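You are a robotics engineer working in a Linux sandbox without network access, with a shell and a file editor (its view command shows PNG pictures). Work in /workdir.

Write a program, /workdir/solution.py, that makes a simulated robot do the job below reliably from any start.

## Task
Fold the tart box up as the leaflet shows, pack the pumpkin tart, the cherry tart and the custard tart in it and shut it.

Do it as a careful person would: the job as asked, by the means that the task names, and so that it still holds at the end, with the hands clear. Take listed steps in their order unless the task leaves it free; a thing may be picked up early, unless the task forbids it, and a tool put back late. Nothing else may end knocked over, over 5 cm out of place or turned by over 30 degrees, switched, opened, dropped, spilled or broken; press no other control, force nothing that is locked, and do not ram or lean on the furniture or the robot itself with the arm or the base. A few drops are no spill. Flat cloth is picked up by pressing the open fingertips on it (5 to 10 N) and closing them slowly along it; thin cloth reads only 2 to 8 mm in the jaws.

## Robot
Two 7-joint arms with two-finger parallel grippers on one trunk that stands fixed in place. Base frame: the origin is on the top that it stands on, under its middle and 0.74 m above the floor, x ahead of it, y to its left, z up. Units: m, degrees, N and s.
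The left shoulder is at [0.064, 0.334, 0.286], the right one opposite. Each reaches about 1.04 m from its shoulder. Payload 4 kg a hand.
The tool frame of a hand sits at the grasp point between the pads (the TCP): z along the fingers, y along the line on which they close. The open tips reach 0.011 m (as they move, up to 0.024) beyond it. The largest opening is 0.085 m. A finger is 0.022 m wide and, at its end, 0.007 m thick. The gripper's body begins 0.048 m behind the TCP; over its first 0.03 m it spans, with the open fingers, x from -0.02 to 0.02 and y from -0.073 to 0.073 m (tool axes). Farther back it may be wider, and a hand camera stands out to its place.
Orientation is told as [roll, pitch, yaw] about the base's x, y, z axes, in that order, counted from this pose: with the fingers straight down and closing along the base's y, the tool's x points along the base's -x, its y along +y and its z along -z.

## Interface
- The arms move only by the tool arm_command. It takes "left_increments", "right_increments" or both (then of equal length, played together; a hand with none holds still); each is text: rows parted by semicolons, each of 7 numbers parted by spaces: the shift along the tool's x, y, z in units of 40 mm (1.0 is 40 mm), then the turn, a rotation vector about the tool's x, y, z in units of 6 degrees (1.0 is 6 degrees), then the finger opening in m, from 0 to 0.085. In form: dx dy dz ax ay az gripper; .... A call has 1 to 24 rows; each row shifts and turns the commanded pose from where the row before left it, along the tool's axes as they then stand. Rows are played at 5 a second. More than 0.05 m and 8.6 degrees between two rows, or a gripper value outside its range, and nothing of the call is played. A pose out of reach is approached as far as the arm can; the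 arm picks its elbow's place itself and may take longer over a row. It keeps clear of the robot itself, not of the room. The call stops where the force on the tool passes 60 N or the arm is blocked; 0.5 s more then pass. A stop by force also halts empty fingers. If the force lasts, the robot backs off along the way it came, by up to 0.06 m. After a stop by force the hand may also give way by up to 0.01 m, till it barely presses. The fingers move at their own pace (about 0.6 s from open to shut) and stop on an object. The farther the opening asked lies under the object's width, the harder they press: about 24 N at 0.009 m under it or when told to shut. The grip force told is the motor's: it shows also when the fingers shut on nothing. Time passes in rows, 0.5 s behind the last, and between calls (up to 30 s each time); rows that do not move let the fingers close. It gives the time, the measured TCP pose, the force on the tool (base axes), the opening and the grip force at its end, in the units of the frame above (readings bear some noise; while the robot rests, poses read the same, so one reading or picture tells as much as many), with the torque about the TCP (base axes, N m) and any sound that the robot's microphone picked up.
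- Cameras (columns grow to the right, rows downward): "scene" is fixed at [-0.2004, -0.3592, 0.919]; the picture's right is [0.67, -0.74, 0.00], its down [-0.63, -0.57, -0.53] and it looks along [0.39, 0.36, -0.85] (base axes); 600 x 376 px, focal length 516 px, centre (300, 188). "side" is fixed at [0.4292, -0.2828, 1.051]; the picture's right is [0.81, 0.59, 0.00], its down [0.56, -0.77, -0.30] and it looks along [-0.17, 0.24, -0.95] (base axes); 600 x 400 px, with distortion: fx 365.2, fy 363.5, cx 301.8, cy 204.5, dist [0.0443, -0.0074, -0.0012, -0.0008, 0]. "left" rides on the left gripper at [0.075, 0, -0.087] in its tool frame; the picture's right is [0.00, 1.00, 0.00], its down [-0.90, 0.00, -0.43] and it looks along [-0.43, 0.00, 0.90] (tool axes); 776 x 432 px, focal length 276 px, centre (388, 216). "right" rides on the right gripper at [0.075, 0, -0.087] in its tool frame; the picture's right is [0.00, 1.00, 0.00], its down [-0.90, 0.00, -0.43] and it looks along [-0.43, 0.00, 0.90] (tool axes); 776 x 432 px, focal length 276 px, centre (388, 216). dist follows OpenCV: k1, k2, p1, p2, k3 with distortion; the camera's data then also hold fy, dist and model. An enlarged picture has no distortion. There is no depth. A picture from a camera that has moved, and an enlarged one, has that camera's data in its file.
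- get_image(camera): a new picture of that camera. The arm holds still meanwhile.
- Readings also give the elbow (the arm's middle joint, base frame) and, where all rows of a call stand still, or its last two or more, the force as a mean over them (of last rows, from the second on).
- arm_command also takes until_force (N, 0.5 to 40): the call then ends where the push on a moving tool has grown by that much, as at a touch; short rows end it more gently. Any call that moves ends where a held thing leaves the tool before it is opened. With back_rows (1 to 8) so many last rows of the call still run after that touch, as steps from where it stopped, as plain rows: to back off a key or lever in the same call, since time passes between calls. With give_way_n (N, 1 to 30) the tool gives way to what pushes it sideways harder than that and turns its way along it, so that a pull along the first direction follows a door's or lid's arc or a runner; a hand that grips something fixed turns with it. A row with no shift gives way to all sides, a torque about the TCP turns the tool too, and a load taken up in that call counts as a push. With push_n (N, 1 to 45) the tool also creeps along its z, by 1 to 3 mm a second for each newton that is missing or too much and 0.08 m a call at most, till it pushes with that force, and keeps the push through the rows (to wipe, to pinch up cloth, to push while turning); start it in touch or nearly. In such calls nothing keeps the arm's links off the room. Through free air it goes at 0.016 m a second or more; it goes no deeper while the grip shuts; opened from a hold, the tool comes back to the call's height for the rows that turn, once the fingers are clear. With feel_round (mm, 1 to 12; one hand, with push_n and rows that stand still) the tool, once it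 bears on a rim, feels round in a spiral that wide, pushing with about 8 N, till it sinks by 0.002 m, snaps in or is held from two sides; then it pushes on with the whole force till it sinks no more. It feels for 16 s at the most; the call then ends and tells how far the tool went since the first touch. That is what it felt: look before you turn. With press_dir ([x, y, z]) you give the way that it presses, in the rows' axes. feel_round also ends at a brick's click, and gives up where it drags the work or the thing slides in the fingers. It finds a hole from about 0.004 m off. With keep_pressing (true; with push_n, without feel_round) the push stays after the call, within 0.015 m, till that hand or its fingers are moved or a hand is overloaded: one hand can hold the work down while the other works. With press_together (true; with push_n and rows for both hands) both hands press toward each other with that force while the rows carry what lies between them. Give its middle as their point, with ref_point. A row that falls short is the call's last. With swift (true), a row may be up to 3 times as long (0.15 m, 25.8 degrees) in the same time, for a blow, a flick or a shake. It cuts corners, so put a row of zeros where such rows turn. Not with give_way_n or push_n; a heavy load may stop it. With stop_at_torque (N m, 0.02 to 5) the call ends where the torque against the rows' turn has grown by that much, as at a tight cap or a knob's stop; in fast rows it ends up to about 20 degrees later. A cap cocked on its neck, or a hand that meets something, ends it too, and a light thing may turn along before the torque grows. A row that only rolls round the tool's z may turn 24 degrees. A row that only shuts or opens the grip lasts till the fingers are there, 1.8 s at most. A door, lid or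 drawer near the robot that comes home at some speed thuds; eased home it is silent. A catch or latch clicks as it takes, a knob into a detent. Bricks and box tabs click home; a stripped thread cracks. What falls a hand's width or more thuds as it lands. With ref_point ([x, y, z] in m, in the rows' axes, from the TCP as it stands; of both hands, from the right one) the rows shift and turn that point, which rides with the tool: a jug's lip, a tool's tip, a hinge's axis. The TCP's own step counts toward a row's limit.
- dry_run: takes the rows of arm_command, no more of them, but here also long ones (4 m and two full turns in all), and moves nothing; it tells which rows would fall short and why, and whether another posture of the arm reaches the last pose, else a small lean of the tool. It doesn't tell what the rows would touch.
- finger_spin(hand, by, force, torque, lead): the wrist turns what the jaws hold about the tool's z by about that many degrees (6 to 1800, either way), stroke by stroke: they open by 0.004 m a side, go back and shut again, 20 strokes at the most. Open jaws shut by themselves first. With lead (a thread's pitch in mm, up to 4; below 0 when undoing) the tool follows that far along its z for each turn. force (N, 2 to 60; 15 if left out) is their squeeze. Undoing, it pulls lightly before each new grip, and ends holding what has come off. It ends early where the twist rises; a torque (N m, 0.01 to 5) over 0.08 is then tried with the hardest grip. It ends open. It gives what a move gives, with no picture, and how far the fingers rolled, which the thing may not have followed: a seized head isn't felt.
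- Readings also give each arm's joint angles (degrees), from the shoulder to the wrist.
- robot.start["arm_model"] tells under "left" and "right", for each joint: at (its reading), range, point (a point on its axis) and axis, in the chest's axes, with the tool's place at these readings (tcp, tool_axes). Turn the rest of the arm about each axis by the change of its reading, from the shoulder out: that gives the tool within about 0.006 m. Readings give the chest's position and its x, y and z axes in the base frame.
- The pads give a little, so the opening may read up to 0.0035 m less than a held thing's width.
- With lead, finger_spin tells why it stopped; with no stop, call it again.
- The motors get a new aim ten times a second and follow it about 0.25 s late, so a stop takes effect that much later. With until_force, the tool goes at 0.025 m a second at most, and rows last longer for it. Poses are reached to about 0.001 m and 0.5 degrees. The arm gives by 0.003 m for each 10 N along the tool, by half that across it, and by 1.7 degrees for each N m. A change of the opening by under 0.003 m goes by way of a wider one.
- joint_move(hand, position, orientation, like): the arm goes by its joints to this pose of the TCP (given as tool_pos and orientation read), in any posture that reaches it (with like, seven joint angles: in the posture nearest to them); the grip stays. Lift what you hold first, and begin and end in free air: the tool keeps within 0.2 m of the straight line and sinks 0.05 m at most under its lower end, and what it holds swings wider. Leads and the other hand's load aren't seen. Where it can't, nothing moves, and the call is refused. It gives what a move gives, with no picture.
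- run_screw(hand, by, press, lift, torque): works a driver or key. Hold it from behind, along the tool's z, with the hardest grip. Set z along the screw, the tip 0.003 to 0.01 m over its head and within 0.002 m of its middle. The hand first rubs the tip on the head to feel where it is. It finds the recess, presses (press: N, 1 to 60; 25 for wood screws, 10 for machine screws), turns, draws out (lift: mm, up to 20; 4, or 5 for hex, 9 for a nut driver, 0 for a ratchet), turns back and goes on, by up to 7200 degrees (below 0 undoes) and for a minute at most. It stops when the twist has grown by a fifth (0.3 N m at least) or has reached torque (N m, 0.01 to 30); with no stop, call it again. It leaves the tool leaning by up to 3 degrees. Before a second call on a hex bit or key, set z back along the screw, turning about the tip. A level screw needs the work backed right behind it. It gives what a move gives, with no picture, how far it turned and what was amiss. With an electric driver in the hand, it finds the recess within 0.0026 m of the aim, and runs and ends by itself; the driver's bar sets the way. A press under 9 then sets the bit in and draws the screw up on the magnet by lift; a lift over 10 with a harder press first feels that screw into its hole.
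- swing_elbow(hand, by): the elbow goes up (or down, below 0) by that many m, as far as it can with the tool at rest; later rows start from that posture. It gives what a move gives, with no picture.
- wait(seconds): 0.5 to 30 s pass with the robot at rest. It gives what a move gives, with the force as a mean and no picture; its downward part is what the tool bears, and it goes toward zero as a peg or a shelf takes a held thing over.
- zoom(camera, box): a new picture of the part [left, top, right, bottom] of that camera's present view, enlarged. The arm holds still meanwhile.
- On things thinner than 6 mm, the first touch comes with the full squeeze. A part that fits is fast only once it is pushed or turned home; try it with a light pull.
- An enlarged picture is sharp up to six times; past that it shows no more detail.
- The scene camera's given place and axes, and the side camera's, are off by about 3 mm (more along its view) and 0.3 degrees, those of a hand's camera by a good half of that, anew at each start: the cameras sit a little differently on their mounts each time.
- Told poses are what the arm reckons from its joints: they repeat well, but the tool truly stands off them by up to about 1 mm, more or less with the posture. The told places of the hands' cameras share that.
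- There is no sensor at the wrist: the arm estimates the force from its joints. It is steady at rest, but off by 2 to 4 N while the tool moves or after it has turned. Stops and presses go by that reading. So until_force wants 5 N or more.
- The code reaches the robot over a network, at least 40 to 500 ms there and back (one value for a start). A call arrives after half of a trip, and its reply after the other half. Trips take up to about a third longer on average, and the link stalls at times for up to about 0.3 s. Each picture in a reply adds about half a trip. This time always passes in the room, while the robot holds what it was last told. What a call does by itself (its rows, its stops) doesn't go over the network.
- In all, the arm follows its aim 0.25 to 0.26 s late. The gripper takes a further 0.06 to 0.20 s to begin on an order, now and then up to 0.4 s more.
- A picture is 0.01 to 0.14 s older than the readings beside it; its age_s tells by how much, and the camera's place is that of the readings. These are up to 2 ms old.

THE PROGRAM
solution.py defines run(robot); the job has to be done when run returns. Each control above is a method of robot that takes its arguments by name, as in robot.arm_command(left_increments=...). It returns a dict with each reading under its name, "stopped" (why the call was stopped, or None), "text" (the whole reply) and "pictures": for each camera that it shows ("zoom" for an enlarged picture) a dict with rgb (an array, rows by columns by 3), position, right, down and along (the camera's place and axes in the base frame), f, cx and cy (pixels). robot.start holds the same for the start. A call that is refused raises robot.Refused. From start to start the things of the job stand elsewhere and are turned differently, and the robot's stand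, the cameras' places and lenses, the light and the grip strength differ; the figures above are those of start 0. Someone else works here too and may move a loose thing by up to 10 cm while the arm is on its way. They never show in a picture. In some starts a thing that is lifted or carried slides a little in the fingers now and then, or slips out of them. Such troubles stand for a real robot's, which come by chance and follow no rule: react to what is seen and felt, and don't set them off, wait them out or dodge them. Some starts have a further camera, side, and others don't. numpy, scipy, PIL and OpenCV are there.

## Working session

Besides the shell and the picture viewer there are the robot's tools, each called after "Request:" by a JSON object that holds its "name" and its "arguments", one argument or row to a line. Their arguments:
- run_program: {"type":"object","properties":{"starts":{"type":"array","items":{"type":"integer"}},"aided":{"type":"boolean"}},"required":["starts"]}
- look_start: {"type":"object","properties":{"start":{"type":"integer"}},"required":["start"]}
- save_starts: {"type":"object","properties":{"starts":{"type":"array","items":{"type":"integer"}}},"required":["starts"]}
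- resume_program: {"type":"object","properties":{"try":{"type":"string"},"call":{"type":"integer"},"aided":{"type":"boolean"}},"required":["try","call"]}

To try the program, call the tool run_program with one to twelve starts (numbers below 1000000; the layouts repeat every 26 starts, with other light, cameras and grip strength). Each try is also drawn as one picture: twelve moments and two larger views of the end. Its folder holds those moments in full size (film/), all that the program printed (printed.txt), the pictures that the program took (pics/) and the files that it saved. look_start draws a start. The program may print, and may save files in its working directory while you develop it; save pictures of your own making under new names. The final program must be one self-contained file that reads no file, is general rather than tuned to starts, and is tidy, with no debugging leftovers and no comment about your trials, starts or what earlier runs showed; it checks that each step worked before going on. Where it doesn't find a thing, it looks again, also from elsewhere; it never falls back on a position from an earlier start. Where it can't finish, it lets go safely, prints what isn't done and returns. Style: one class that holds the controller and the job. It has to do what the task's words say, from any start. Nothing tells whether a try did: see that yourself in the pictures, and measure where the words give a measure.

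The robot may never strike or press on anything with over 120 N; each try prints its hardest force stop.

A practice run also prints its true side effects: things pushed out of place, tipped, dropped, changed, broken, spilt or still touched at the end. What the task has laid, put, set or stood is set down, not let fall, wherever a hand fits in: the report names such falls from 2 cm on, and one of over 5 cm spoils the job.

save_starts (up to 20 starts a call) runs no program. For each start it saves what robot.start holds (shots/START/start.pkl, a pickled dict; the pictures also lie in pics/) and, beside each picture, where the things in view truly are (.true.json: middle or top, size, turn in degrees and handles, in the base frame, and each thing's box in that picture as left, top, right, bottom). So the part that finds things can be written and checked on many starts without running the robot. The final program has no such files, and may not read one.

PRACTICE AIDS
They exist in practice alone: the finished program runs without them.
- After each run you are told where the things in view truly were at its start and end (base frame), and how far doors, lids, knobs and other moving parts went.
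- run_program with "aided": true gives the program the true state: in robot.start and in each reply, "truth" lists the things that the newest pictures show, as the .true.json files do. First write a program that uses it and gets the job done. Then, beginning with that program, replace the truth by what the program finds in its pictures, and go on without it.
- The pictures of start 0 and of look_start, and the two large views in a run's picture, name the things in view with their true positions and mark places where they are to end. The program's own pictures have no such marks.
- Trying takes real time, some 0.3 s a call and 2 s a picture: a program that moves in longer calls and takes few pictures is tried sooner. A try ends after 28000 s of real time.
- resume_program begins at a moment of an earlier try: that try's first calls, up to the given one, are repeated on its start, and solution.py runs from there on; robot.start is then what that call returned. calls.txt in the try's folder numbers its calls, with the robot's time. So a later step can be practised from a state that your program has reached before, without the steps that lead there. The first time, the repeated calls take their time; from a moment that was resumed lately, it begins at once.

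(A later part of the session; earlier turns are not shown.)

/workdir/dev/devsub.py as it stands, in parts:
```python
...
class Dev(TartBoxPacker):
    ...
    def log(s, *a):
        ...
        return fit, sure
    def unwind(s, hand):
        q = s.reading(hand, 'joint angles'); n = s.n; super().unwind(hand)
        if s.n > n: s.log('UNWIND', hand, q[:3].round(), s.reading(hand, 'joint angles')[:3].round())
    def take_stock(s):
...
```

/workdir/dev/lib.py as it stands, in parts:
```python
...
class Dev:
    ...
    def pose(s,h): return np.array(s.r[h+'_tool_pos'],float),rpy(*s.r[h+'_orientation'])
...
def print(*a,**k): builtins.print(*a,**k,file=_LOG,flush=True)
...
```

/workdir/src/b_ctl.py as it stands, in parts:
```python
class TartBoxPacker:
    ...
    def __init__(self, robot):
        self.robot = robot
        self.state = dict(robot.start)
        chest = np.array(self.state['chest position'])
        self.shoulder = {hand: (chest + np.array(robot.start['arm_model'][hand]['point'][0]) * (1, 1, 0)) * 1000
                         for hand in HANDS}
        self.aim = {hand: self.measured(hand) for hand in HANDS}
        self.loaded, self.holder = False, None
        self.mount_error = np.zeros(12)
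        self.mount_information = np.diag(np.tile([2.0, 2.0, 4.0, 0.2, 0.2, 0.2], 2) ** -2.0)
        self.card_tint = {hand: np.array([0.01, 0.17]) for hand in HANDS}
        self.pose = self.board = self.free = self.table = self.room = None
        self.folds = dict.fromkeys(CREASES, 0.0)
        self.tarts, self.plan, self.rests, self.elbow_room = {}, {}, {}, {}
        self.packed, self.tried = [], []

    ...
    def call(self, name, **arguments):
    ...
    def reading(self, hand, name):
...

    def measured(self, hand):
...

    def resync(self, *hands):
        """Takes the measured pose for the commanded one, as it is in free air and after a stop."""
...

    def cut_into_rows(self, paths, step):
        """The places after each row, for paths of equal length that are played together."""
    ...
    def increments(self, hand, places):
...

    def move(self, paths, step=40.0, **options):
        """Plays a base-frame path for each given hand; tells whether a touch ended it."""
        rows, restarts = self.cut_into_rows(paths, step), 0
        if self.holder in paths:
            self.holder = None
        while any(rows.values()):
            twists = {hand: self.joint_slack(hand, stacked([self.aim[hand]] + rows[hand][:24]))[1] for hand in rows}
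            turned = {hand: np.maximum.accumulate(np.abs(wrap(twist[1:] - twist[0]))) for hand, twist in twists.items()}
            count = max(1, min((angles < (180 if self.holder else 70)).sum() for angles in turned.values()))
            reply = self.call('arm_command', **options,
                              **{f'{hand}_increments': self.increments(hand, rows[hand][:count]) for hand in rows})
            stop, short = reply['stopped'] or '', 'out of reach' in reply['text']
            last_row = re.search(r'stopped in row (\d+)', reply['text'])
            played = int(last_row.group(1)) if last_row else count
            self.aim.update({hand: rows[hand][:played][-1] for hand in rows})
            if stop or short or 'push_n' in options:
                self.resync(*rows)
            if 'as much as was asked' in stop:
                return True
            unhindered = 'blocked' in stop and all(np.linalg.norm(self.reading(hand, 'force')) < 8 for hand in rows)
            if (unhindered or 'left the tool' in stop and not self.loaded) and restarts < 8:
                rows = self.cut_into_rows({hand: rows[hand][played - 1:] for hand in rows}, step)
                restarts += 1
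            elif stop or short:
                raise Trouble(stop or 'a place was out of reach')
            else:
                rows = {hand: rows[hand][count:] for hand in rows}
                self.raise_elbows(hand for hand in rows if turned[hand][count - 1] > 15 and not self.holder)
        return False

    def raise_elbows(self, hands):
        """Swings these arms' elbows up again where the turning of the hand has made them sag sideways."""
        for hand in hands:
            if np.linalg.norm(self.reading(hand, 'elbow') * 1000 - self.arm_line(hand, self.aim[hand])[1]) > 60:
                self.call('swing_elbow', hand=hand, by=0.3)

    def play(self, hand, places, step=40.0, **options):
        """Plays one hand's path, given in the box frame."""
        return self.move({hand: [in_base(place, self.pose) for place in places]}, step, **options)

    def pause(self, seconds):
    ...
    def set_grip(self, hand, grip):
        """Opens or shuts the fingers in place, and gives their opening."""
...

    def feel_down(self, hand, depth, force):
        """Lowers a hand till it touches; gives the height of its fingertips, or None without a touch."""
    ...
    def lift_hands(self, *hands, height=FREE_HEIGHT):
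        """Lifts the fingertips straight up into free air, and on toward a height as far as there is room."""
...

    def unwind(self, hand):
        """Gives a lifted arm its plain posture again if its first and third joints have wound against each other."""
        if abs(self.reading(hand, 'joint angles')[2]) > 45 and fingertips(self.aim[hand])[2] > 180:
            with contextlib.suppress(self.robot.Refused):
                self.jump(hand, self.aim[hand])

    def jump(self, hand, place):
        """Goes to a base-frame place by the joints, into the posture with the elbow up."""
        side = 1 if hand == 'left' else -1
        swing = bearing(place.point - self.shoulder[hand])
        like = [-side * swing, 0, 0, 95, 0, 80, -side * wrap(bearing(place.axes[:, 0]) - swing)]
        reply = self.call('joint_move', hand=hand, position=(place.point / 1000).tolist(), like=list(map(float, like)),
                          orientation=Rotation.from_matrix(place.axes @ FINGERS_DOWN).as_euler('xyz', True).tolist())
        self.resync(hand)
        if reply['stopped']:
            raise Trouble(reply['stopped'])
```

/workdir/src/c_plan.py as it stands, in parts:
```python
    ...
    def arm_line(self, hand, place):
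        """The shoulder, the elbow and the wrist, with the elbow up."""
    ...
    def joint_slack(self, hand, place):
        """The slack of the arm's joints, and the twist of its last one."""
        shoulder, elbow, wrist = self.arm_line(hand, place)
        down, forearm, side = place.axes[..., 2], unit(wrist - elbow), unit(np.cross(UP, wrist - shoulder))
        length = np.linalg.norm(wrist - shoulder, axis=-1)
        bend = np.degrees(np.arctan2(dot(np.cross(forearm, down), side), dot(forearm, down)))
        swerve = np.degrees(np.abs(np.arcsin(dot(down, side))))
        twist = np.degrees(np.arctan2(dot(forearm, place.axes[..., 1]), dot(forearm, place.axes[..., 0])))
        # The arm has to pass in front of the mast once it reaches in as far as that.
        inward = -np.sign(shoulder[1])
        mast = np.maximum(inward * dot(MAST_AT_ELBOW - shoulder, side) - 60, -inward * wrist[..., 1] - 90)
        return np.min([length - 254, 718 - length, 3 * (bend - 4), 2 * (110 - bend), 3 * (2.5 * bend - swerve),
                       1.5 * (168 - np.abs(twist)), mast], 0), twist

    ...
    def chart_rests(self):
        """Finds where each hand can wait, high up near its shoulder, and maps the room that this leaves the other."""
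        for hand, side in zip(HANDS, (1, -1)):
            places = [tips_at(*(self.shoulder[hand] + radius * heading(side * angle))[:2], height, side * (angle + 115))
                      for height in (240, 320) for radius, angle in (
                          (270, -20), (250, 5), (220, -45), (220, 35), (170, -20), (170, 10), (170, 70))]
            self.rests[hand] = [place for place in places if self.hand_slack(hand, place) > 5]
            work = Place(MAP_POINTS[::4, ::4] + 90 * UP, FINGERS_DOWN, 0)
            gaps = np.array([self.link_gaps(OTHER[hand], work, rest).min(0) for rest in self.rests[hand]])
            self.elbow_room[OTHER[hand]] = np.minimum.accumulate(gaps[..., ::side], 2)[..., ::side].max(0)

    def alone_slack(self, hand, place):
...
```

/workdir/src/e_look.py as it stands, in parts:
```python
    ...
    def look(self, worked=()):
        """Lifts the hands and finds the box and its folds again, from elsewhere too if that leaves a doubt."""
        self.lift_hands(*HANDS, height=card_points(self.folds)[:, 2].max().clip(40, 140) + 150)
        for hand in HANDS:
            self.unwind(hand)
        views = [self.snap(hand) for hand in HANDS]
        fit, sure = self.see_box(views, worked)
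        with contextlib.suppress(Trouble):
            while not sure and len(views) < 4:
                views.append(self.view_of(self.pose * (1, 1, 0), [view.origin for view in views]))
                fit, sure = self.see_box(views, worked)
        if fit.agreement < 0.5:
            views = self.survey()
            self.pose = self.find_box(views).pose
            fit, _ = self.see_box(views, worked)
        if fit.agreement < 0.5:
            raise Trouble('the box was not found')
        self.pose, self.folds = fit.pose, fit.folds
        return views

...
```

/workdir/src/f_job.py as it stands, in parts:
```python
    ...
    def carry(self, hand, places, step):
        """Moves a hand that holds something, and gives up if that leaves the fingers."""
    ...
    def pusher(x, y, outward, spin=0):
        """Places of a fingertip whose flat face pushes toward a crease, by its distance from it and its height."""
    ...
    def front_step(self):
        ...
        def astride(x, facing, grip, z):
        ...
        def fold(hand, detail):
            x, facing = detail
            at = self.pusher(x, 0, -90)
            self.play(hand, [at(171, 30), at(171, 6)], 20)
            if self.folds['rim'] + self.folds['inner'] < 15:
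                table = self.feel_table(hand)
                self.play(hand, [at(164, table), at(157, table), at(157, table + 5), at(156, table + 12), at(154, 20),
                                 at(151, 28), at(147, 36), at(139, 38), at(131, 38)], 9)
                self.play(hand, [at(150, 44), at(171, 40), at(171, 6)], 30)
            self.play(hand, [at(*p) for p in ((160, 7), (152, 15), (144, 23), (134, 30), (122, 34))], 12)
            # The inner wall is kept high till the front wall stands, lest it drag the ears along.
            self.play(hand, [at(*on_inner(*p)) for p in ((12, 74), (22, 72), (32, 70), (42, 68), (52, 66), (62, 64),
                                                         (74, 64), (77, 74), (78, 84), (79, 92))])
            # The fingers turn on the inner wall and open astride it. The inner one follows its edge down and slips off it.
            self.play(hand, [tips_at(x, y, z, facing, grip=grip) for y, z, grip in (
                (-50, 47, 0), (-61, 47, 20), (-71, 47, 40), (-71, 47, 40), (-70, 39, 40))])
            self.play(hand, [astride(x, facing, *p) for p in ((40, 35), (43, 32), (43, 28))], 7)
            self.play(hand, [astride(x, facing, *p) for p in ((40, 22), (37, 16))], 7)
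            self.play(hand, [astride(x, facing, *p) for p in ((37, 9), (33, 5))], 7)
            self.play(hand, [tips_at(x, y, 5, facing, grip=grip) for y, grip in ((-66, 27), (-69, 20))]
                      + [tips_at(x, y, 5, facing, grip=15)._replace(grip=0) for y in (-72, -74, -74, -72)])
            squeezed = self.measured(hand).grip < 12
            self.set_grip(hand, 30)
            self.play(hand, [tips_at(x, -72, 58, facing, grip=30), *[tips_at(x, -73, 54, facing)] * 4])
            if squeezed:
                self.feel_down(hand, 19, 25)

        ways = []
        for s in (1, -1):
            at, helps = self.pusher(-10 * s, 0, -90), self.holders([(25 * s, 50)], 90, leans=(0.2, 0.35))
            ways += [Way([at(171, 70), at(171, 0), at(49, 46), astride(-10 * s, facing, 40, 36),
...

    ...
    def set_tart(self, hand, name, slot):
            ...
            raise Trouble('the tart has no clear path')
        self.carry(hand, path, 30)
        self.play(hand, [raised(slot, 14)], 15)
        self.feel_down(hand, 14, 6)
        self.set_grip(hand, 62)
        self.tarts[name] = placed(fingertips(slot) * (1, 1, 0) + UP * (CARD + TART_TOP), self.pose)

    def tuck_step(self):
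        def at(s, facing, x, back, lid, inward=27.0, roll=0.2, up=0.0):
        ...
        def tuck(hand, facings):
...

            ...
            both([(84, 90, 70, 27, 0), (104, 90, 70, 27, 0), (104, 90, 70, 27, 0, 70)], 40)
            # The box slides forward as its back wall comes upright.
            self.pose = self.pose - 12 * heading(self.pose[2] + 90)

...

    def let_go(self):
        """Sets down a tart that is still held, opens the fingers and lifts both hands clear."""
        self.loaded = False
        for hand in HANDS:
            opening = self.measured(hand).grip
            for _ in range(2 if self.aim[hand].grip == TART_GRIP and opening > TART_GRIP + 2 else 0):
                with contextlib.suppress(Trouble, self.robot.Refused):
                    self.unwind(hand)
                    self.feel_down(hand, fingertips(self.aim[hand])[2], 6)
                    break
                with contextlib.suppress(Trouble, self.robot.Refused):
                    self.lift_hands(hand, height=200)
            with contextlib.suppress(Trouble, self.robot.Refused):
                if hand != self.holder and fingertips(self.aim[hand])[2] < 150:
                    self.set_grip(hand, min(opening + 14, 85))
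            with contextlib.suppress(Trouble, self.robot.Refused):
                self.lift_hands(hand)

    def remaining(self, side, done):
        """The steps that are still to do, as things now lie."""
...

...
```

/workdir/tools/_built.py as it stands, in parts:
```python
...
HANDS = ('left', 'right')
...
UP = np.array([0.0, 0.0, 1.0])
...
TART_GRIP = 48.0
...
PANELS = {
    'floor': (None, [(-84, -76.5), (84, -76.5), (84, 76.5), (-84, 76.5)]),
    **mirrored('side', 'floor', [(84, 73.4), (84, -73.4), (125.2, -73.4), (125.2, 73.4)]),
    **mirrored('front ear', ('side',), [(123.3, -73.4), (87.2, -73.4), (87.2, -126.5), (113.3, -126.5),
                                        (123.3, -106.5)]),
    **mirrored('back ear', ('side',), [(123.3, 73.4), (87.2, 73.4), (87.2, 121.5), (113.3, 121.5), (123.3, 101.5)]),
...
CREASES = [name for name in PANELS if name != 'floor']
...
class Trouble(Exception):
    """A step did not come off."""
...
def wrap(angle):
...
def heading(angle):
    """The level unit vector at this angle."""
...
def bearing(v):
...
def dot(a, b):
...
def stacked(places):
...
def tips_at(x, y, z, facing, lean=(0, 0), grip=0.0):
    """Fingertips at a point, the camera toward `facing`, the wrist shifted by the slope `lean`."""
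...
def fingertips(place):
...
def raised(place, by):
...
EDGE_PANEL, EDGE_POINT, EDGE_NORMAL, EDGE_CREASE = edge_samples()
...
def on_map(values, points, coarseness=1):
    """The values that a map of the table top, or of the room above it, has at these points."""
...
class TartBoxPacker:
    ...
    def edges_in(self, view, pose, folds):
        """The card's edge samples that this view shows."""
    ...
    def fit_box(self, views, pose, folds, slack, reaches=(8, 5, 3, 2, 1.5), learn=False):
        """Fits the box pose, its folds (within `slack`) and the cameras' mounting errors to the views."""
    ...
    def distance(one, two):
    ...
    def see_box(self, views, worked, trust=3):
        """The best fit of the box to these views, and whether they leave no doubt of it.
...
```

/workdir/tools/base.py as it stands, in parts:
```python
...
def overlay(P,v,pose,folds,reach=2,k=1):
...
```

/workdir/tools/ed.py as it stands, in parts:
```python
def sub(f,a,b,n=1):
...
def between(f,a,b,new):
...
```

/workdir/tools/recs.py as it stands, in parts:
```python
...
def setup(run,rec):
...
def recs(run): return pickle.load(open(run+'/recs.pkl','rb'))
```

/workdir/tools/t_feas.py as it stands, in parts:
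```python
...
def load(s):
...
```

View /tmp/m.png

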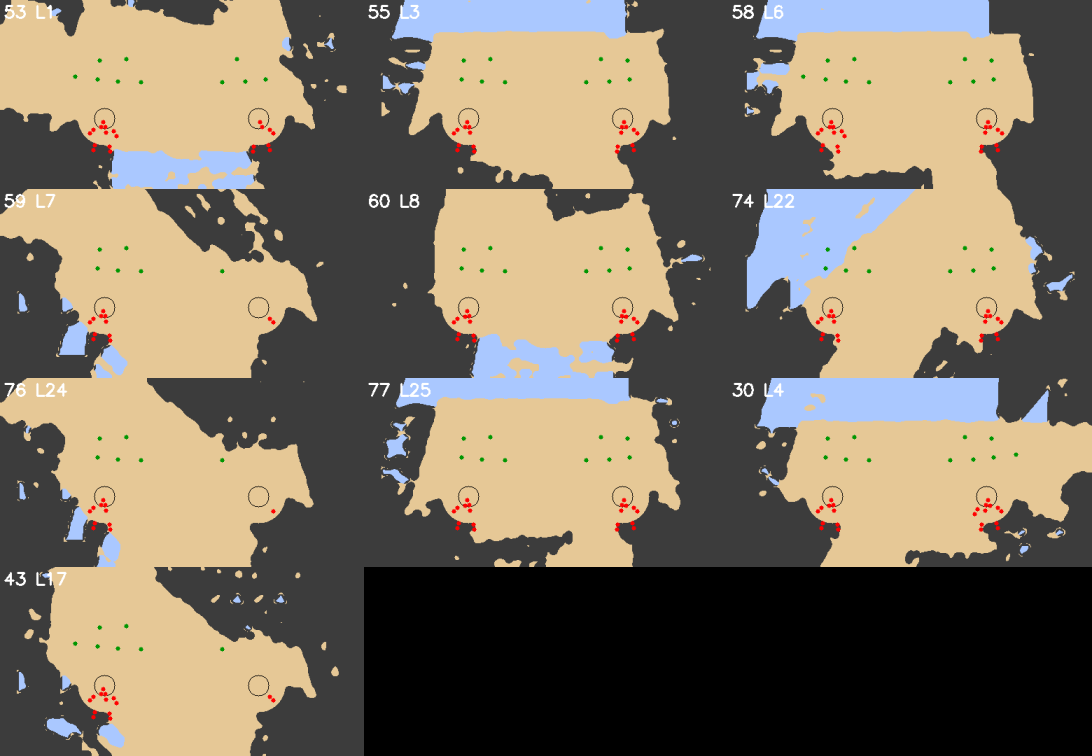

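```bash
cd /workdir/tools; python - <<'E'
from ed import *
# ---- control
between('b_ctl.py',"    def move(self, paths","    def play(self",'''    def move(self, paths, step=40.0, **options):
        """Plays a base-frame path for each given hand; tells whether a touch ended it."""
        rows, restarts = self.cut_into_rows(paths, step), 0
        if self.holder in paths:
            self.holder = None
        while any(rows.values()):
            count = min(self.rows_at_a_time(hand, rows[hand][:24]) for hand in rows)
            reply = self.call('arm_command', **options,
                              **{f'{hand}_increments': self.increments(hand, rows[hand][:count]) for hand in rows})
            stop, short = reply['stopped'] or '', 'out of reach' in reply['text']
            last_row = re.search(r'stopped in row (\\d+)', reply['text'])
            played = int(last_row.group(1)) if last_row else count
            self.aim.update({hand: rows[hand][:played][-1] for hand in rows})
            if stop or short or 'push_n' in options:
                self.resync(*rows)
            if 'as much as was asked' in stop:
                return True
            stalled = 'blocked' in stop and 'outside' not in stop and all(
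                np.linalg.norm(self.reading(hand, 'force')) < 8 for hand in rows)
            if (stalled or 'left the tool' in stop and not self.loaded) and restarts < 8:
                rows = self.cut_into_rows({hand: rows[hand][played - 1:] for hand in rows}, step)
                restarts += 1
            elif stop or short:
                raise Trouble(stop or 'a place was out of reach')
            else:
                rows = {hand: rows[hand][count:] for hand in rows}
                for hand in () if self.holder or options else rows:
                    self.straighten(hand)
        return False

    def rows_at_a_time(self, hand, places):
        """How many of these rows can be played before the arm's posture has to be looked after."""
        path = stacked([self.aim[hand]] + places)
        turns = np.array([self.joint_slack(hand, path)[1], 1.3 * bearing(path.point - self.shoulder[hand])])
        turned = np.maximum.accumulate(np.abs(wrap(turns[:, 1:] - turns[:, :1])).max(0))
        return max(1, (turned < (180 if self.holder else 70)).sum())

    def straighten(self, hand):
        """Swings a sagging elbow up again, and unwinds the first and third joints where they have come into line."""
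        if np.linalg.norm(self.reading(hand, 'elbow') * 1000 - self.arm_line(hand, self.aim[hand])[1]) > 60:
            self.call('swing_elbow', hand=hand, by=0.3)
        _, lean, wound = np.abs(self.reading(hand, 'joint angles')[:3])
        if wound > 35 and lean < 14 or wound > 90 and fingertips(self.aim[hand])[2] > 180:
            with contextlib.suppress(self.robot.Refused):
                self.jump(hand, self.aim[hand])

''')
between('b_ctl.py',"    def unwind(self","    def jump(self","")
sub('e_look.py',"""        for hand in HANDS:
            self.unwind(hand)
""","")
sub('b_ctl.py',"        self.packed, self.tried = [], []","        self.lean_room = dict.fromkeys(HANDS, np.inf)\n        self.packed, self.tried = [], []")
sub('c_plan.py',"""        return np.min([length - 254, 718 - length, 3 * (bend - 4), 2 * (110 - bend), 3 * (2.5 * bend - swerve),
                       1.5 * (168 - np.abs(twist)), mast], 0), twist""","""        lean = self.lean_room[hand] + dot(elbow - shoulder, np.cross(side, UP))
        return np.min([length - 254, 718 - length, 3 * (bend - 4), 2 * (110 - bend), 3 * (2.5 * bend - swerve),
                       1.5 * (168 - np.abs(twist)), mast, lean], 0), twist""")
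sub('c_plan.py',"""        for hand, side in zip(HANDS, (1, -1)):
            places = [tips_at(*(self.shoulder[hand] + radius * heading(side * angle))[:2], height, side * (angle + 115))
                      for height in (240, 320) for radius, angle in (
                          (270, -20), (250, 5), (220, -45), (220, 35), (170, -20), (170, 10), (170, 70))]
""","""        for hand, side in zip(HANDS, (1, -1)):
            # No camera sees behind the shoulder, so the elbow may lean back only as far as there is room beside it.
            beside = self.shoulder[hand] + np.array([(50, side * out, 0) for out in range(300)])
            self.lean_room[hand] = max(np.cumprod(on_map(self.free, beside)).sum() - 100, 35)
            places = [tips_at(*(self.shoulder[hand] + radius * heading(side * angle))[:2], height, side * (angle + 115))
                      for height in (240, 320) for radius, angle in (
                          (290, -20), (290, 10), (250, -40), (250, 5), (220, -45), (220, 35), (185, -20), (185, 10),
                          (185, 70))]
""")
# ---- front
between('f_job.py',"            # The fingers turn on the inner wall","        ways = []\n        for s in (1, -1):\n            at, helps = self.pusher(-10",'''            # The fingers turn and open astride the walls. The inner one follows the inner wall down and slips off it.
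            self.play(hand, [tips_at(x, y, z, facing, grip=grip) for y, z, grip in (
                (-50, 47, 0), (-61, 47, 20), (-71, 47, 40), (-71, 47, 40), (-70, 39, 40))])
            for grip, heights in ((40, (35, 30, 25)), (35, (19, 13)), (35, (5,))):
                self.play(hand, [astride(x, facing, grip, z) for z in heights], 7)
            if self.measured(hand).grip < 39:
                self.play(hand, [tips_at(x, y, 5, facing, grip=grip) for y, grip in ((-66, 27), (-69, 20))]
                          + [tips_at(x, y, 5, facing, grip=15)._replace(grip=0) for y in (-72, -74, -74, -72)])
            if self.measured(hand).grip > 12:
                raise Trouble('the inner wall did not go down')
            self.set_grip(hand, 30)
            self.play(hand, [tips_at(x, -72, 58, facing, grip=30), *[tips_at(x, -73, 54, facing)] * 4])
            if self.measured(hand).grip > 1.5:
                raise Trouble('the front wall sprang open')
            self.feel_down(hand, 19, 25)

''')
sub('f_job.py',"""            # The box slides forward as its back wall comes upright.
            self.pose = self.pose - 12 * heading(self.pose[2] + 90)""","""            # The box slides toward the lid as its back wall comes upright.
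            self.pose = self.pose + 13 * heading(self.pose[2] + 90)""")
between('f_job.py',"    def let_go(self","    def remaining(",'''    def let_go(self):
        """Sets down a tart that is still held, opens the fingers and lifts the hands clear, the holding one last."""
        self.loaded = False
        for hand in sorted(HANDS, key=lambda hand: hand == self.holder):
            opening = self.measured(hand).grip
            with contextlib.suppress(Trouble, self.robot.Refused):
                if self.has_tart(hand):
                    self.feel_down(hand, fingertips(self.aim[hand])[2], 6)
            with contextlib.suppress(Trouble, self.robot.Refused):
                if opening > 1.5 and fingertips(self.aim[hand])[2] < 150:
                    self.set_grip(hand, min(opening + 16, 85))
            with contextlib.suppress(Trouble, self.robot.Refused):
                self.lift_hands(hand, height=95)

    def has_tart(self, hand):
        return self.aim[hand].grip == TART_GRIP and self.measured(hand).grip > TART_GRIP + 2

''')
sub('f_job.py',"""        self.carry(hand, path, 30)
        self.play(hand, [raised(slot, 14)], 15)""","""        try:
            self.carry(hand, path, 30)
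        except Trouble:
            if self.has_tart(hand):
                self.move({hand: [start]}, 30)
            raise
        self.play(hand, [raised(slot, 14)], 15)""")
sub('/workdir/dev/devsub.py',"""    def unwind(s, hand):
        q = s.reading(hand, 'joint angles'); n = s.n; super().unwind(hand)
        if s.n > n: s.log('UNWIND', hand, q[:3].round(), s.reading(hand, 'joint angles')[:3].round())""","""    def jump(s, hand, place):
        q = s.reading(hand, 'joint angles'); super().jump(hand, place)
        if s.n > 3: print('## UNWIND', hand, q[:3].round(), s.reading(hand, 'joint angles')[:3].round(), file=s.tf)""")
E
cat /tmp/cls.log; ls -la /tmp/cls.pkl; cat t_flow.py | head -60; grep -h -A1 "STEP the wings" -A12 ../runs/064_start{53,58,60,74,77}/log.txt | grep "true lid" | cut -c1-150
```

```text
-rw-r--r-- 1 agent agent 18101209 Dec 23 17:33 /tmp/cls.pkl
from t_feas import *
import inspect,os
class Dry(M.TartBoxPacker):
    T=0; pics=0; cur=''
    def call(s,name,**a):
        if name=='wait': s.T+=a['seconds']
        elif name=='arm_command': s.T+=0.9+0.2*(1+max(v.count(';') for k,v in a.items() if 'incr' in k))
        return {'stopped':None,'text':''}
    def measured(s,h):
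        if not hasattr(s,'aim'): return super().measured(h)
        p=s.aim[h]; return p._replace(grip=52.4 if p.grip==48 else p.grip)
    def move(s,paths,step=40.,**o):
        rows=s.cut_into_rows(paths,step); n=len(next(iter(rows.values()))); S={h:stacked(rows[h]) if h in rows else stacked([s.aim[h]]*n) for h in HANDS}
        w={'apart':s.robot_apart('left',S['left'],S['right']).min()}
        for h in rows: w[h+'j']=s.joint_slack(h,S[h])[0].min(); w[h+'r']=s.room_slack(S[h]).min()
        bad={k:round(float(v)) for k,v in w.items() if v<-3}
        if bad: print('   ',s.cur,[f.function for f in inspect.stack()[1:4]],bad)
        return super().move(paths,step,**o)
    def feel_down(s,h,d,f):
        who=inspect.stack()[1].function; z={'hold_down':3,'feel_table':0,'take_tart':10,'set_tart':5,'shut':41,'fold':41}[who]
        s.T+=2; s.aim[h]=raised(s.aim[h],z-fingertips(s.aim[h])[2]); return z
    def snap(s,h): s.pics+=1; s.T+=.3
    def see_box(s,v,w,t=0): return Fit(1,1,1,s.pose,s.folds),True
    def look_for_tart(s,h,n): s.pics+=1; return np.zeros(3)
    def take_stock(s):
        s.chart_rests()
        for h,side in zip(HANDS,(1,-1)): s.aim[h]=tips_at(340,side*160,335,-side*90,-.25*heading(-side*90)[:2])
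    def plan_moves(s,steps):
        f=f'/tmp/plan_{s.s}_{len(steps)}_{steps[0].name}_{s.pose.round()}.pkl'
        r=super().plan_moves(steps); print('  plan',len(steps),'%.1f'%r[0],sum(len(m) for _,m in r[1].values())); return r
    def attempt(s,steps): s.cur=steps[0].name; return super().attempt(steps)
for k in map(int,sys.argv[1:]):
    P=Dry(Fake(pickle.load(open(f'/workdir/shots/{k%26}/start.pkl','rb')))); P.__dict__.update(pickle.load(open(f'/workdir/data/map{k}.pkl' if k<26 else sorted(glob.glob(f'/workdir/runs/*_start{k}/map.pkl'))[0],'rb'))); P.s=k
    t=time.time(); print('start',k); P.run(); print('  T %.0f pics %d cpu %.0f'%(P.T,P.pics,time.time()-t))
[490 t930]   look mv[-1.5 -0.6 -0. ] err[1.4 0.6 0.1] s-=-9 fe-=-7 be-=4 rim=5 inner=-6 a0.50 d0.8 m186 n22 w6 UNSURE | true lid=26 w+=44 w-=46 
[492 t930]   look mv[-1.5 -0.6 -0. ] err[1.3 0.3 0.4] s-=-6 fe-=-5 rim=5 inner=-5 a0.52 d1.2 m85 n23 w2 UNSURE | true lid=26 w+=44 w-=46 
[495 t948]   look mv[-1.6 -0.8  0.1] err[0.8 1.1 0.1] fe+=8 fe-=-5 rim=5 inner=-6 a0.50 d0.9 m112 n23 w3 UNSURE | true lid=26 w+=44 w-=46 
[514 t989]   look mv[ -5.2 -22.2   2.6] err[15.7  8.7 -0.7] s+=4 fe+=9 fe-=-6 rim=4 inner=-6 w-=-7 flap=-8 a0.51 d2.6 m18 n28 w2 UNSURE | true lid=67 
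[530 t1027]   look mv[ 0.7 -0.2 -0.7] err[-0.5 -2.   0.4] s+=4 s-=4 fe+=6 fe-=-6 front=-4 rim=4 inner=-6 a0.70 d1.6 m16 n21 w2  | true lid=91 
[418 t719]   look mv[-4.1 25.7 -0.6] err[ -0.8 -11.6   0.3] s-=7 fe-=-11 front=4 inner=3 lid=5 flap=-7 a0.75 d1.6 m53 n19 w2  | true lid=67 w+=86 w-=8
[429 t741]   look mv[-0.7 10.7 -1. ] err[-1.2  0.4 -0. ] s+=4 s-=4 fe-=-8 inner=3 lid=-27 flap=-5 a0.82 d2.0 m4 n19 w1 UNSURE | true lid=91 
[431 t745]   look mv[-0.8 10.5 -0.8] err[-0.5 -1.  -0.1] s+=4 fe-=-5 be+=4 rim=-5 lid=3 flap=-7 a0.90 d2.0 m43 n19 w2  | true lid=91 
[426 t821]   look mv[0.2 0.9 0.2] err[-0.2  0.1 -0.3] fe+=-7 fe-=-5 lid=8 w+=-4 a0.60 d1.6 m8 n19 w1 UNSURE | true lid=25 w+=48 w-=46 
[430 t831]   look mv[0.3 0.9 0.2] err[-0.1 -0.2 -0.3] fe+=-7 fe-=-5 flap=-3 a0.70 d1.0 m56 n19 w2  | true lid=25 w+=48 w-=46 
[453 t877]   look mv[ 4.7 20.8  3.7] err[ 0.5 -0.  -0.3] fe+=-9 fe-=-6 rim=-3 a0.84 d1.1 m90 n23 w2  | true lid=66 w+=86 w-=86 
[466 t905]   look mv[-0.6  0.2  0.2] err[ 0.2  0.6 -0.2] s+=4 s-=4 fe+=-5 fe-=-6 rim=-4 a0.81 d1.4 m35 n11 w2  | true lid=91 
[420 t799]   look mv[ 13.1 -22.9   0.1] err[ 2.7 -4.5 -0.4] s+=4 fe+=8 front=3 rim=-6 inner=4 lid=-6 a0.86 d2.2 m62 n21 w2  | true lid=68 w+=86 w-=86 
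[434 t831]   look mv[-2.1  5.6 -0.2] err[ 3.8 -6.8 -0.5] s+=4 s-=3 fe+=12 front=5 rim=-5 inner=4 lid=10 a0.82 d1.6 m3 n11 w1 UNSURE | true lid=91 
[437 t837]   look mv[-2.   5.6 -0.2] err[ 3.1 -4.9 -0.3] s-=4 rim=-9 inner=4 back=8 lid=-8 a0.86 d1.2 m14 n11 w2  | true lid=91 
[355 t701]   look mv[-21.7  11.7   1. ] err[ 9.7 -5.5  0.1] s-=5 fe+=-7 fe-=-7 front=4 flap=-4 a0.77 d1.5 m76 n19 w2  | true lid=66 w+=86 w-=86 
[368 t728]   look mv[-9.1  3.2 -0.3] err[ 1.  -0.4 -0.1] s+=4 s-=4 fe+=-6 fe-=-7 lid=-26 a0.89 d2.3 m4 n17 w1 UNSURE | true lid=91 
[371 t735]   look mv[-9.1  3.1 -0.3] err[ 8.9 -3.1 -0.1] s-=4 fe+=-7 fe-=-4 flap=-4 a0.81 d1.5 m32 n11 w2  | true lid=91 
```

```bash
cd /workdir/tools; (nohup python t_flow.py 59 60 76 43 > /tmp/flow.log 2>&1 &); python - <<'E'
from base import *
D=pickle.load(open('/tmp/cls.pkl','rb')); names=list(PANELS)
D=[d for d in D if not (d['run']=='start55' and d['n']>214) and not (d['run']=='start76' and d['n']>390)]
cat=lambda k:np.concatenate([d[k] for d in D]); idx=cat('idx'); seen=cat('seen'); ch=cat('chance'); band=cat('band'); inner=cat('inner'); scale=cat('scale'); sz=np.abs(cat('sz')); sn=cat('sn')
stage=np.concatenate([[0 if 'side' in d['step'] else 1 if 'ear' in d['step'] or 'front' in d['step'] else 2 if d['step'][-4:] in ('wing','flap','wall') else 3 if 'tart' in d['step'] or d['step']=='the lid' else 4]*len(d['idx']) for d in D])
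cut=EDGE_CREASE[idx]<0; pan=EDGE_PANEL[idx]; slot=idx>=len(EDGE_PANEL)-2*16
cls={'cut band':cut&(band>0.8),'cut noband':cut&(band<=0.8),'concave':~cut&inner,'convex':~cut&~inner}
for k,m in cls.items(): print(k,[f'{(m&(stage==s)).sum()/(stage==s).sum():.2f}:{seen[m&(stage==s)].mean():.2f}/{np.nanmean(ch[m&(stage==s)]):.2f}' for s in range(5)])
print('by panel, stage>=2')
for p,n in enumerate(names):
    print(n,[f'{k[:7]} {(m&(stage>=2)&(pan==p)).sum()/(stage>=2).sum()*100:.1f}% {seen[m&(stage>=2)&(pan==p)].mean():.2f}' for k,m in cls.items() if (m&(stage>=2)&(pan==p)).sum()>300])
for run in sorted({d['run'] for d in D}):
    r=np.concatenate([[d['run']==run]*len(d['idx']) for d in D])
    print(run,[f'{seen[m&r&(stage==3)].mean():.2f}/{np.nanmean(ch[m&r&(stage==3)]):.2f}' for k,m in cls.items()])
E
```

```text
cut band ['0.30:0.94/0.20', '0.31:0.85/0.17', '0.27:0.77/0.16', '0.24:0.47/0.16', '0.21:0.53/0.26']
cut noband ['0.62:0.91/0.21', '0.41:0.81/0.18', '0.23:0.73/0.13', '0.17:0.61/0.16', '0.14:0.65/0.20']
concave ['0.06:0.68/0.26', '0.24:0.63/0.15', '0.29:0.67/0.18', '0.35:0.38/0.14', '0.17:0.44/0.15']
convex ['0.02:0.69/0.36', '0.04:0.67/0.21', '0.21:0.60/0.23', '0.24:0.62/0.17', '0.48:0.80/0.41']
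by panel, stage>=2
floor ['cut nob 1.8% 0.61', 'concave 9.1% 0.60']
('side', 1) ['cut ban 5.0% 0.44', 'concave 2.9% 0.46', 'convex 1.6% 0.38']
('side', -1) ['cut ban 5.2% 0.47', 'concave 3.0% 0.59', 'convex 1.7% 0.43']
('front ear', 1) []
('front ear', -1) []
('back ear', 1) ['cut ban 1.9% 0.43', 'cut nob 1.4% 0.45', 'concave 0.4% 0.18']
('back ear', -1) ['cut ban 2.0% 0.43', 'cut nob 1.5% 0.45', 'concave 0.5% 0.19', 'convex 0.3% 0.49']
front ['cut ban 0.8% 0.40', 'cut nob 0.6% 0.52', 'convex 1.7% 0.54']
rim ['cut nob 0.3% 0.86', 'convex 12.0% 0.73']
inner ['cut nob 2.3% 0.51', 'convex 3.2% 0.58']
back ['cut ban 0.9% 0.80', 'cut nob 1.9% 0.80', 'concave 2.3% 0.41']
lid ['cut ban 0.3% 0.50', 'cut nob 0.6% 0.67', 'concave 6.3% 0.40', 'convex 3.1% 0.78']
('wing', 1) ['cut ban 2.4% 0.82', 'cut nob 2.3% 0.74', 'concave 3.1% 0.34']
('wing', -1) ['cut ban 2.4% 0.78', 'cut nob 2.3% 0.72', 'concave 2.4% 0.44']
flap ['cut ban 2.9% 0.92', 'cut nob 2.8% 0.90', 'convex 2.8% 0.79']
start53 ['0.42/0.17', '0.56/0.10', '0.34/0.10', '0.71/0.22']
start55 ['nan/nan', 'nan/nan', 'nan/nan', 'nan/nan']
start58 ['0.61/0.09', '0.71/0.28', '0.44/0.16', '0.83/0.37']
start59 ['0.42/0.16', '0.58/0.15', '0.33/0.13', '0.51/0.10']
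start60 ['0.77/0.11', '0.78/0.28', '0.74/0.26', '0.88/0.33']
start74 ['0.61/0.12', '0.74/0.18', '0.43/0.10', '0.86/0.28']
start76 ['0.70/0.29', '0.81/0.28', '0.55/0.25', '0.75/0.25']
start77 ['0.77/0.20', '0.69/0.20', '0.78/0.24', '0.86/0.37']<stdin>:14: RuntimeWarning: Mean of empty slice.
numpy/_core/_methods.py:144: RuntimeWarning: invalid value encountered in scalar divide
  ret = ret.dtype.type(ret / rcount)
<stdin>:14: RuntimeWarning: Mean of empty slice
```

```bash
cd /workdir/tools; cat > /tmp/ov.py <<'E'
import sys; sys.path.insert(0,'/workdir/tools')
from recs import *
ims=[]
for a in sys.argv[1:]:
    run,n=a.split(':'); run=glob.glob(f'/workdir/runs/*{run}')[-1] if '_' not in run else '/workdir/runs/'+run
    rec=min((r for r in recs(run) if r['tp'] is not None),key=lambda r:abs(r['views'][-1]['n']-int(n))); P,V=setup(run,rec); folds={**rec['folds'],**rec['tf']}
    fit=P.fit_box(V,rec['tp'],folds,dict.fromkeys(CREASES,1.5),(2,1.5))
    v=max(V,key=lambda v:len(P.edges_in(v,fit.pose,fit.folds).index)); e=P.edges_in(v,fit.pose,fit.folds)
    c=e.pixel.mean(0); h=np.abs(e.pixel-c).max()+10; k=540/(2*h)
    im=overlay(P,v,fit.pose,fit.folds,1.5,k); raw=cv2.resize((cv2.cvtColor(v.colour,cv2.COLOR_Lab2RGB)*255).clip(0,255).astype(np.uint8),None,fx=k,fy=k,interpolation=cv2.INTER_CUBIC)
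    ims.append(np.hstack([cv2.getRectSubPix(x,(540,540),tuple(map(float,c*k))) for x in (raw,im)])); print(a,fit.agreement,k)
Image.fromarray(np.vstack(ims)).save('/tmp/m.png')
E
grep -E "a0\.[34]" ../runs/064_start59/log.txt | head -4 | cut -c1-130; python /tmp/ov.py 064_start53:490 064_start59:560
```

```text
[352 t660]   look mv[ 0.1 -0.9 -0.1] err[-0.1  0.3  0. ] s+=10 fe-=-7 rim=-3 inner=4 flap=-4 a0.40 d2.0 m7 n17 w1 UNSURE  
[361 t689]   look mv[ 1.8  0.1 -0.2] err[0.4 1.3 0.4] s+=14 fe-=-7 inner=4 a0.49 d1.5 m58 n21 w2 UNSURE | true back=48 lid=25 
[383 t737]   look mv[-0.4 -1.3 -0.4] err[0.5 0.3 0.1] s+=20 rim=-4 a0.44 d1.5 m32 n17 w2 UNSURE  
[386 t745]   look mv[-0.4 -1.3 -0.4] err[0.  1.2 0.2] s+=15 fe-=-5 rim=-4 a0.40 d1.1 m23 n16 w3 UNSURE  
064_start53:490 0.4930026412599798 2.0142353699306295
064_start59:560 0.4234878506564786 2.3040374436024083
```

View /tmp/m.png

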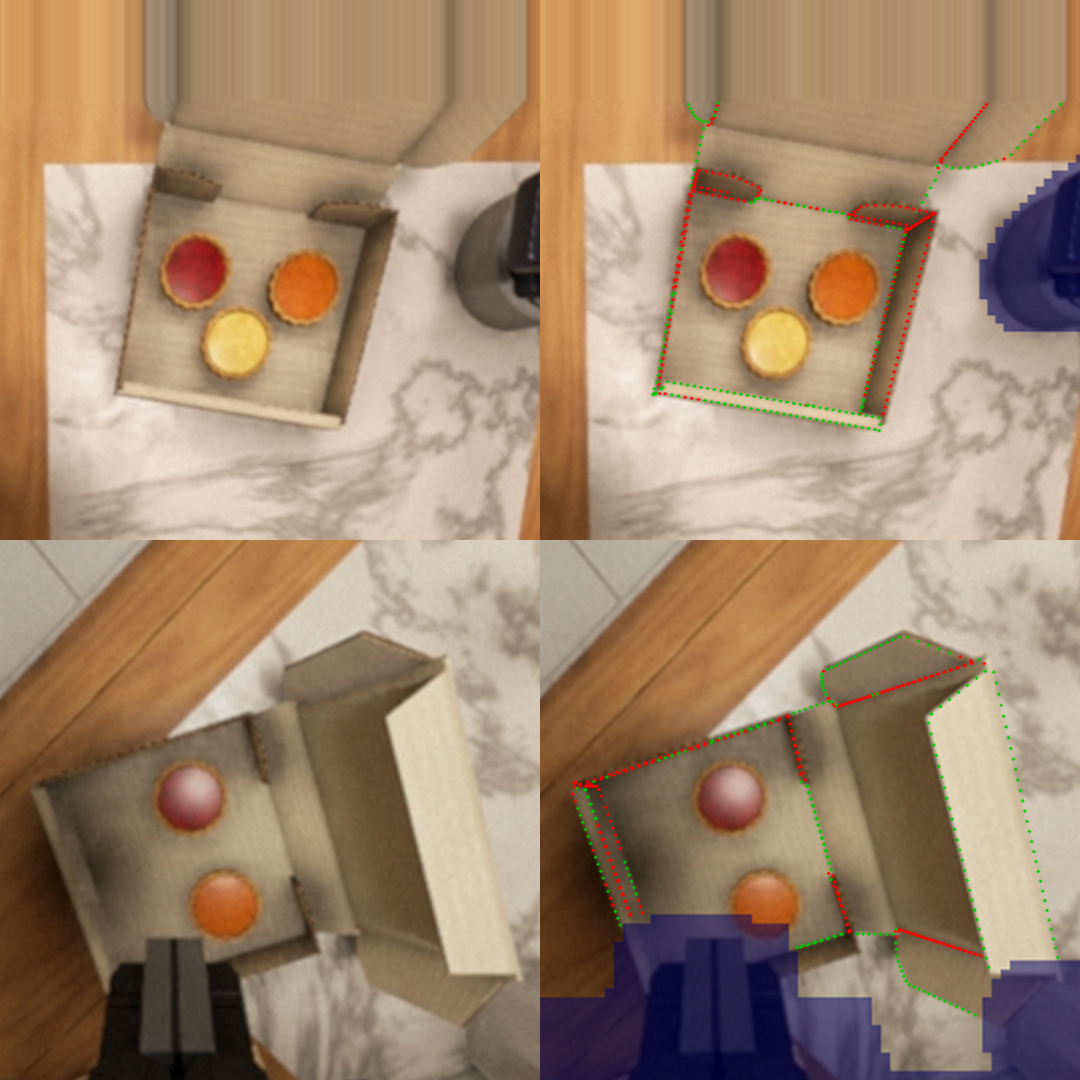

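```bash
cd /workdir/tools; cat /tmp/flow.log; cat > t_see.py <<'E'
# t_see.py MODE EVERY runs...: MODE 0 as run, 1 box disturbed, 2 step failed (previous look judged as this step's check)
from recs import *
import sys
SH={n:(n if isinstance(n,str) else ''.join(w[0] for w in n[0].split())+'+-'[n[1]<0]) for n in CREASES}
mode,every=int(sys.argv[1]),int(sys.argv[2]); rng=np.random.default_rng(0); END={'064_start55':214,'064_start76':390,'064_start59':420,'064_start74':445}
for run in sorted(sum((glob.glob('/workdir/runs/'+a+'*') for a in sys.argv[3:]),[])):
    R=[r for r in recs(run) if r['views'][-1]['n']<END.get(run[-11:],1e9) and len(r['views'])<6]; out=[]; n=0; t=time.time(); A=[]; uns=0; E=[]
    for i,rec in enumerate(R):
        W=rec['worked']; W=W if isinstance(W,dict) else {k:rec['folds'][k] for k in W}; exp=dict(rec['folds']); trust=rec.get('trust',3 if W else 30)
        if i%every or rec['tp'] is None: continue
        if mode==2:
            if not W or len(W)>3: continue
            j=[k for k in range(i) if R[k]['worked'] and R[k]['step']!=rec['step']]
            if not j: continue
            rec=R[j[-1]]; exp={**rec['folds'],**rec['tf'],**W}
            if rec['tp'] is None: continue
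        P,V=setup(run,rec); P.folds=exp
        if mode==2 or P.distance(P.pose,rec['tp'])>9 and rec['step'] in ('the wings','the lid shut'): P.pose=rec['tp']+rng.normal(0,1,3)*(2,2,1)
        if mode==1: a=rng.uniform(0,360); P.pose=rec['tp']+heading(a)*rng.uniform(10,100)+(0,0,rng.uniform(-20,20))
        fit,sure=P.see_box(V,W,trust); d=fit.pose-rec['tp']; d[2]=wrap(d[2]); tf=rec['tf']; n+=1; e=np.hypot(*d[:2])+2*abs(d[2]); E.append(e); uns+=not sure
        if e<5: A.append(fit.agreement)
        fe=[f'{SH[n]}:{fit.folds[n]:.0f}/{tf[n]:.0f}' for n in tf if abs(fit.folds[n]-tf[n])>(7 if n in W and n!='rim' else 14)]
        if e>4 or fe and sure or fit.agreement<0.55: out.append(f"{rec['views'][-1]['n']}:{rec['step'][4:16]}{'*'*bool(W)} {'SURE' if sure else 'uns'} e{e:.0f} {P.dbg} {' '.join(fe[:3])}")
    print(run[-2:],f'n{n} uns{uns} e{np.median(E):.1f} a{np.percentile(A or [0],[0,10,50])}','%.0fs'%(time.time()-t),' | '.join(out[:7]),len(out),flush=True)
E
sleep 120; cat /tmp/flow.log
```

```text
start 59
  plan 2 12.6 2
  plan 2 28.5 1
  plan 17 42.6 9
    the right side wall ['travel', 'travel_alone', 'shift_box'] {'rightr': -21}
    the pumpkin tart ['take_tart', 'pack', 'attempt'] {'leftr': -6}
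    the pumpkin tart ['take_tart', 'pack', 'attempt'] {'leftr': -18}
    the pumpkin tart ['set_grip', 'take_tart', 'pack'] {'leftr': -24}
    the pumpkin tart ['carry', 'set_tart', 'pack'] {'leftr': -6}
    the cherry tart ['take_tart', 'pack', 'attempt'] {'leftr': -6}
    the cherry tart ['take_tart', 'pack', 'attempt'] {'leftr': -18}
    the cherry tart ['set_grip', 'take_tart', 'pack'] {'leftr': -24}
    the cherry tart ['carry', 'set_tart', 'pack'] {'leftr': -6}
    the custard tart ['take_tart', 'pack', 'attempt'] {'leftr': -6}
    the custard tart ['take_tart', 'pack', 'attempt'] {'leftr': -18}
    the custard tart ['set_grip', 'take_tart', 'pack'] {'leftr': -24}
    the custard tart ['carry', 'set_tart', 'pack'] {'leftr': -6}
  T 685 pics 129 cpu 26
start 60
  plan 2 12.6 1
  plan 2 12.6 1
  plan 17 50.4 8
    the pumpkin tart ['take_tart', 'pack', 'attempt'] {'rightr': -6}
    the pumpkin tart ['take_tart', 'pack', 'attempt'] {'rightr': -18}
    the pumpkin tart ['set_grip', 'take_tart', 'pack'] {'rightr': -24}
    the pumpkin tart ['carry', 'set_tart', 'pack'] {'rightr': -6}
    the cherry tart ['take_tart', 'pack', 'attempt'] {'rightr': -6}
    the cherry tart ['take_tart', 'pack', 'attempt'] {'rightr': -18}
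    the cherry tart ['set_grip', 'take_tart', 'pack'] {'rightr': -24}
    the cherry tart ['carry', 'set_tart', 'pack'] {'rightr': -6}
    the custard tart ['take_tart', 'pack', 'attempt'] {'rightr': -6}
    the custard tart ['take_tart', 'pack', 'attempt'] {'rightr': -18}
    the custard tart ['set_grip', 'take_tart', 'pack'] {'rightr': -24}
    the custard tart ['carry', 'set_tart', 'pack'] {'apart': -7, 'rightr': -6}
  T 739 pics 125 cpu 25
start 76
  plan 2 7.5 1
  plan 2 6.9 0
  plan 17 34.1 7
    the left side wall ['travel', 'attempt', 'attempt'] {'rightr': -21}
    the pumpkin tart ['take_tart', 'pack', 'attempt'] {'leftr': -6}
    the pumpkin tart ['take_tart', 'pack', 'attempt'] {'leftr': -18}
    the pumpkin tart ['set_grip', 'take_tart', 'pack'] {'leftr': -24}
    the pumpkin tart ['carry', 'set_tart', 'pack'] {'leftr': -6}
    the cherry tart ['take_tart', 'pack', 'attempt'] {'leftr': -6}
    the cherry tart ['take_tart', 'pack', 'attempt'] {'leftr': -18}
    the cherry tart ['set_grip', 'take_tart', 'pack'] {'leftr': -24}
    the cherry tart ['carry', 'set_tart', 'pack'] {'leftr': -6}
    the custard tart ['take_tart', 'pack', 'attempt'] {'leftr': -6}
    the custard tart ['take_tart', 'pack', 'attempt'] {'leftr': -18}
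    the custard tart ['set_grip', 'take_tart', 'pack'] {'leftr': -24}
    the custard tart ['carry', 'set_tart', 'pack'] {'leftr': -6}
  T 674 pics 121 cpu 29
start 43
  plan 2 22.8 2
  plan 2 9.0 2
  plan 17 38.2 9
    the left side wall ['travel', 'travel_alone', 'shift_box'] {'rightr': -21}
    the pumpkin tart ['take_tart', 'pack', 'attempt'] {'leftr': -6}
    the pumpkin tart ['take_tart', 'pack', 'attempt'] {'leftr': -18}
    the pumpkin tart ['set_grip', 'take_tart', 'pack'] {'leftr': -24}
    the pumpkin tart ['carry', 'set_tart', 'pack'] {'leftr': -6}
    the cherry tart ['take_tart', 'pack', 'attempt'] {'leftr': -6}
    the cherry tart ['take_tart', 'pack', 'attempt'] {'leftr': -18}
    the cherry tart ['set_grip', 'take_tart', 'pack'] {'leftr': -24}
    the cherry tart ['carry', 'set_tart', 'pack'] {'leftr': -6}
    the custard tart ['take_tart', 'pack', 'attempt'] {'leftr': -6}
    the custard tart ['take_tart', 'pack', 'attempt'] {'leftr': -18}
    the custard tart ['set_grip', 'take_tart', 'pack'] {'leftr': -24}
    the custard tart ['carry', 'set_tart', 'pack'] {'leftr': -6}
  T 696 pics 129 cpu 29
```

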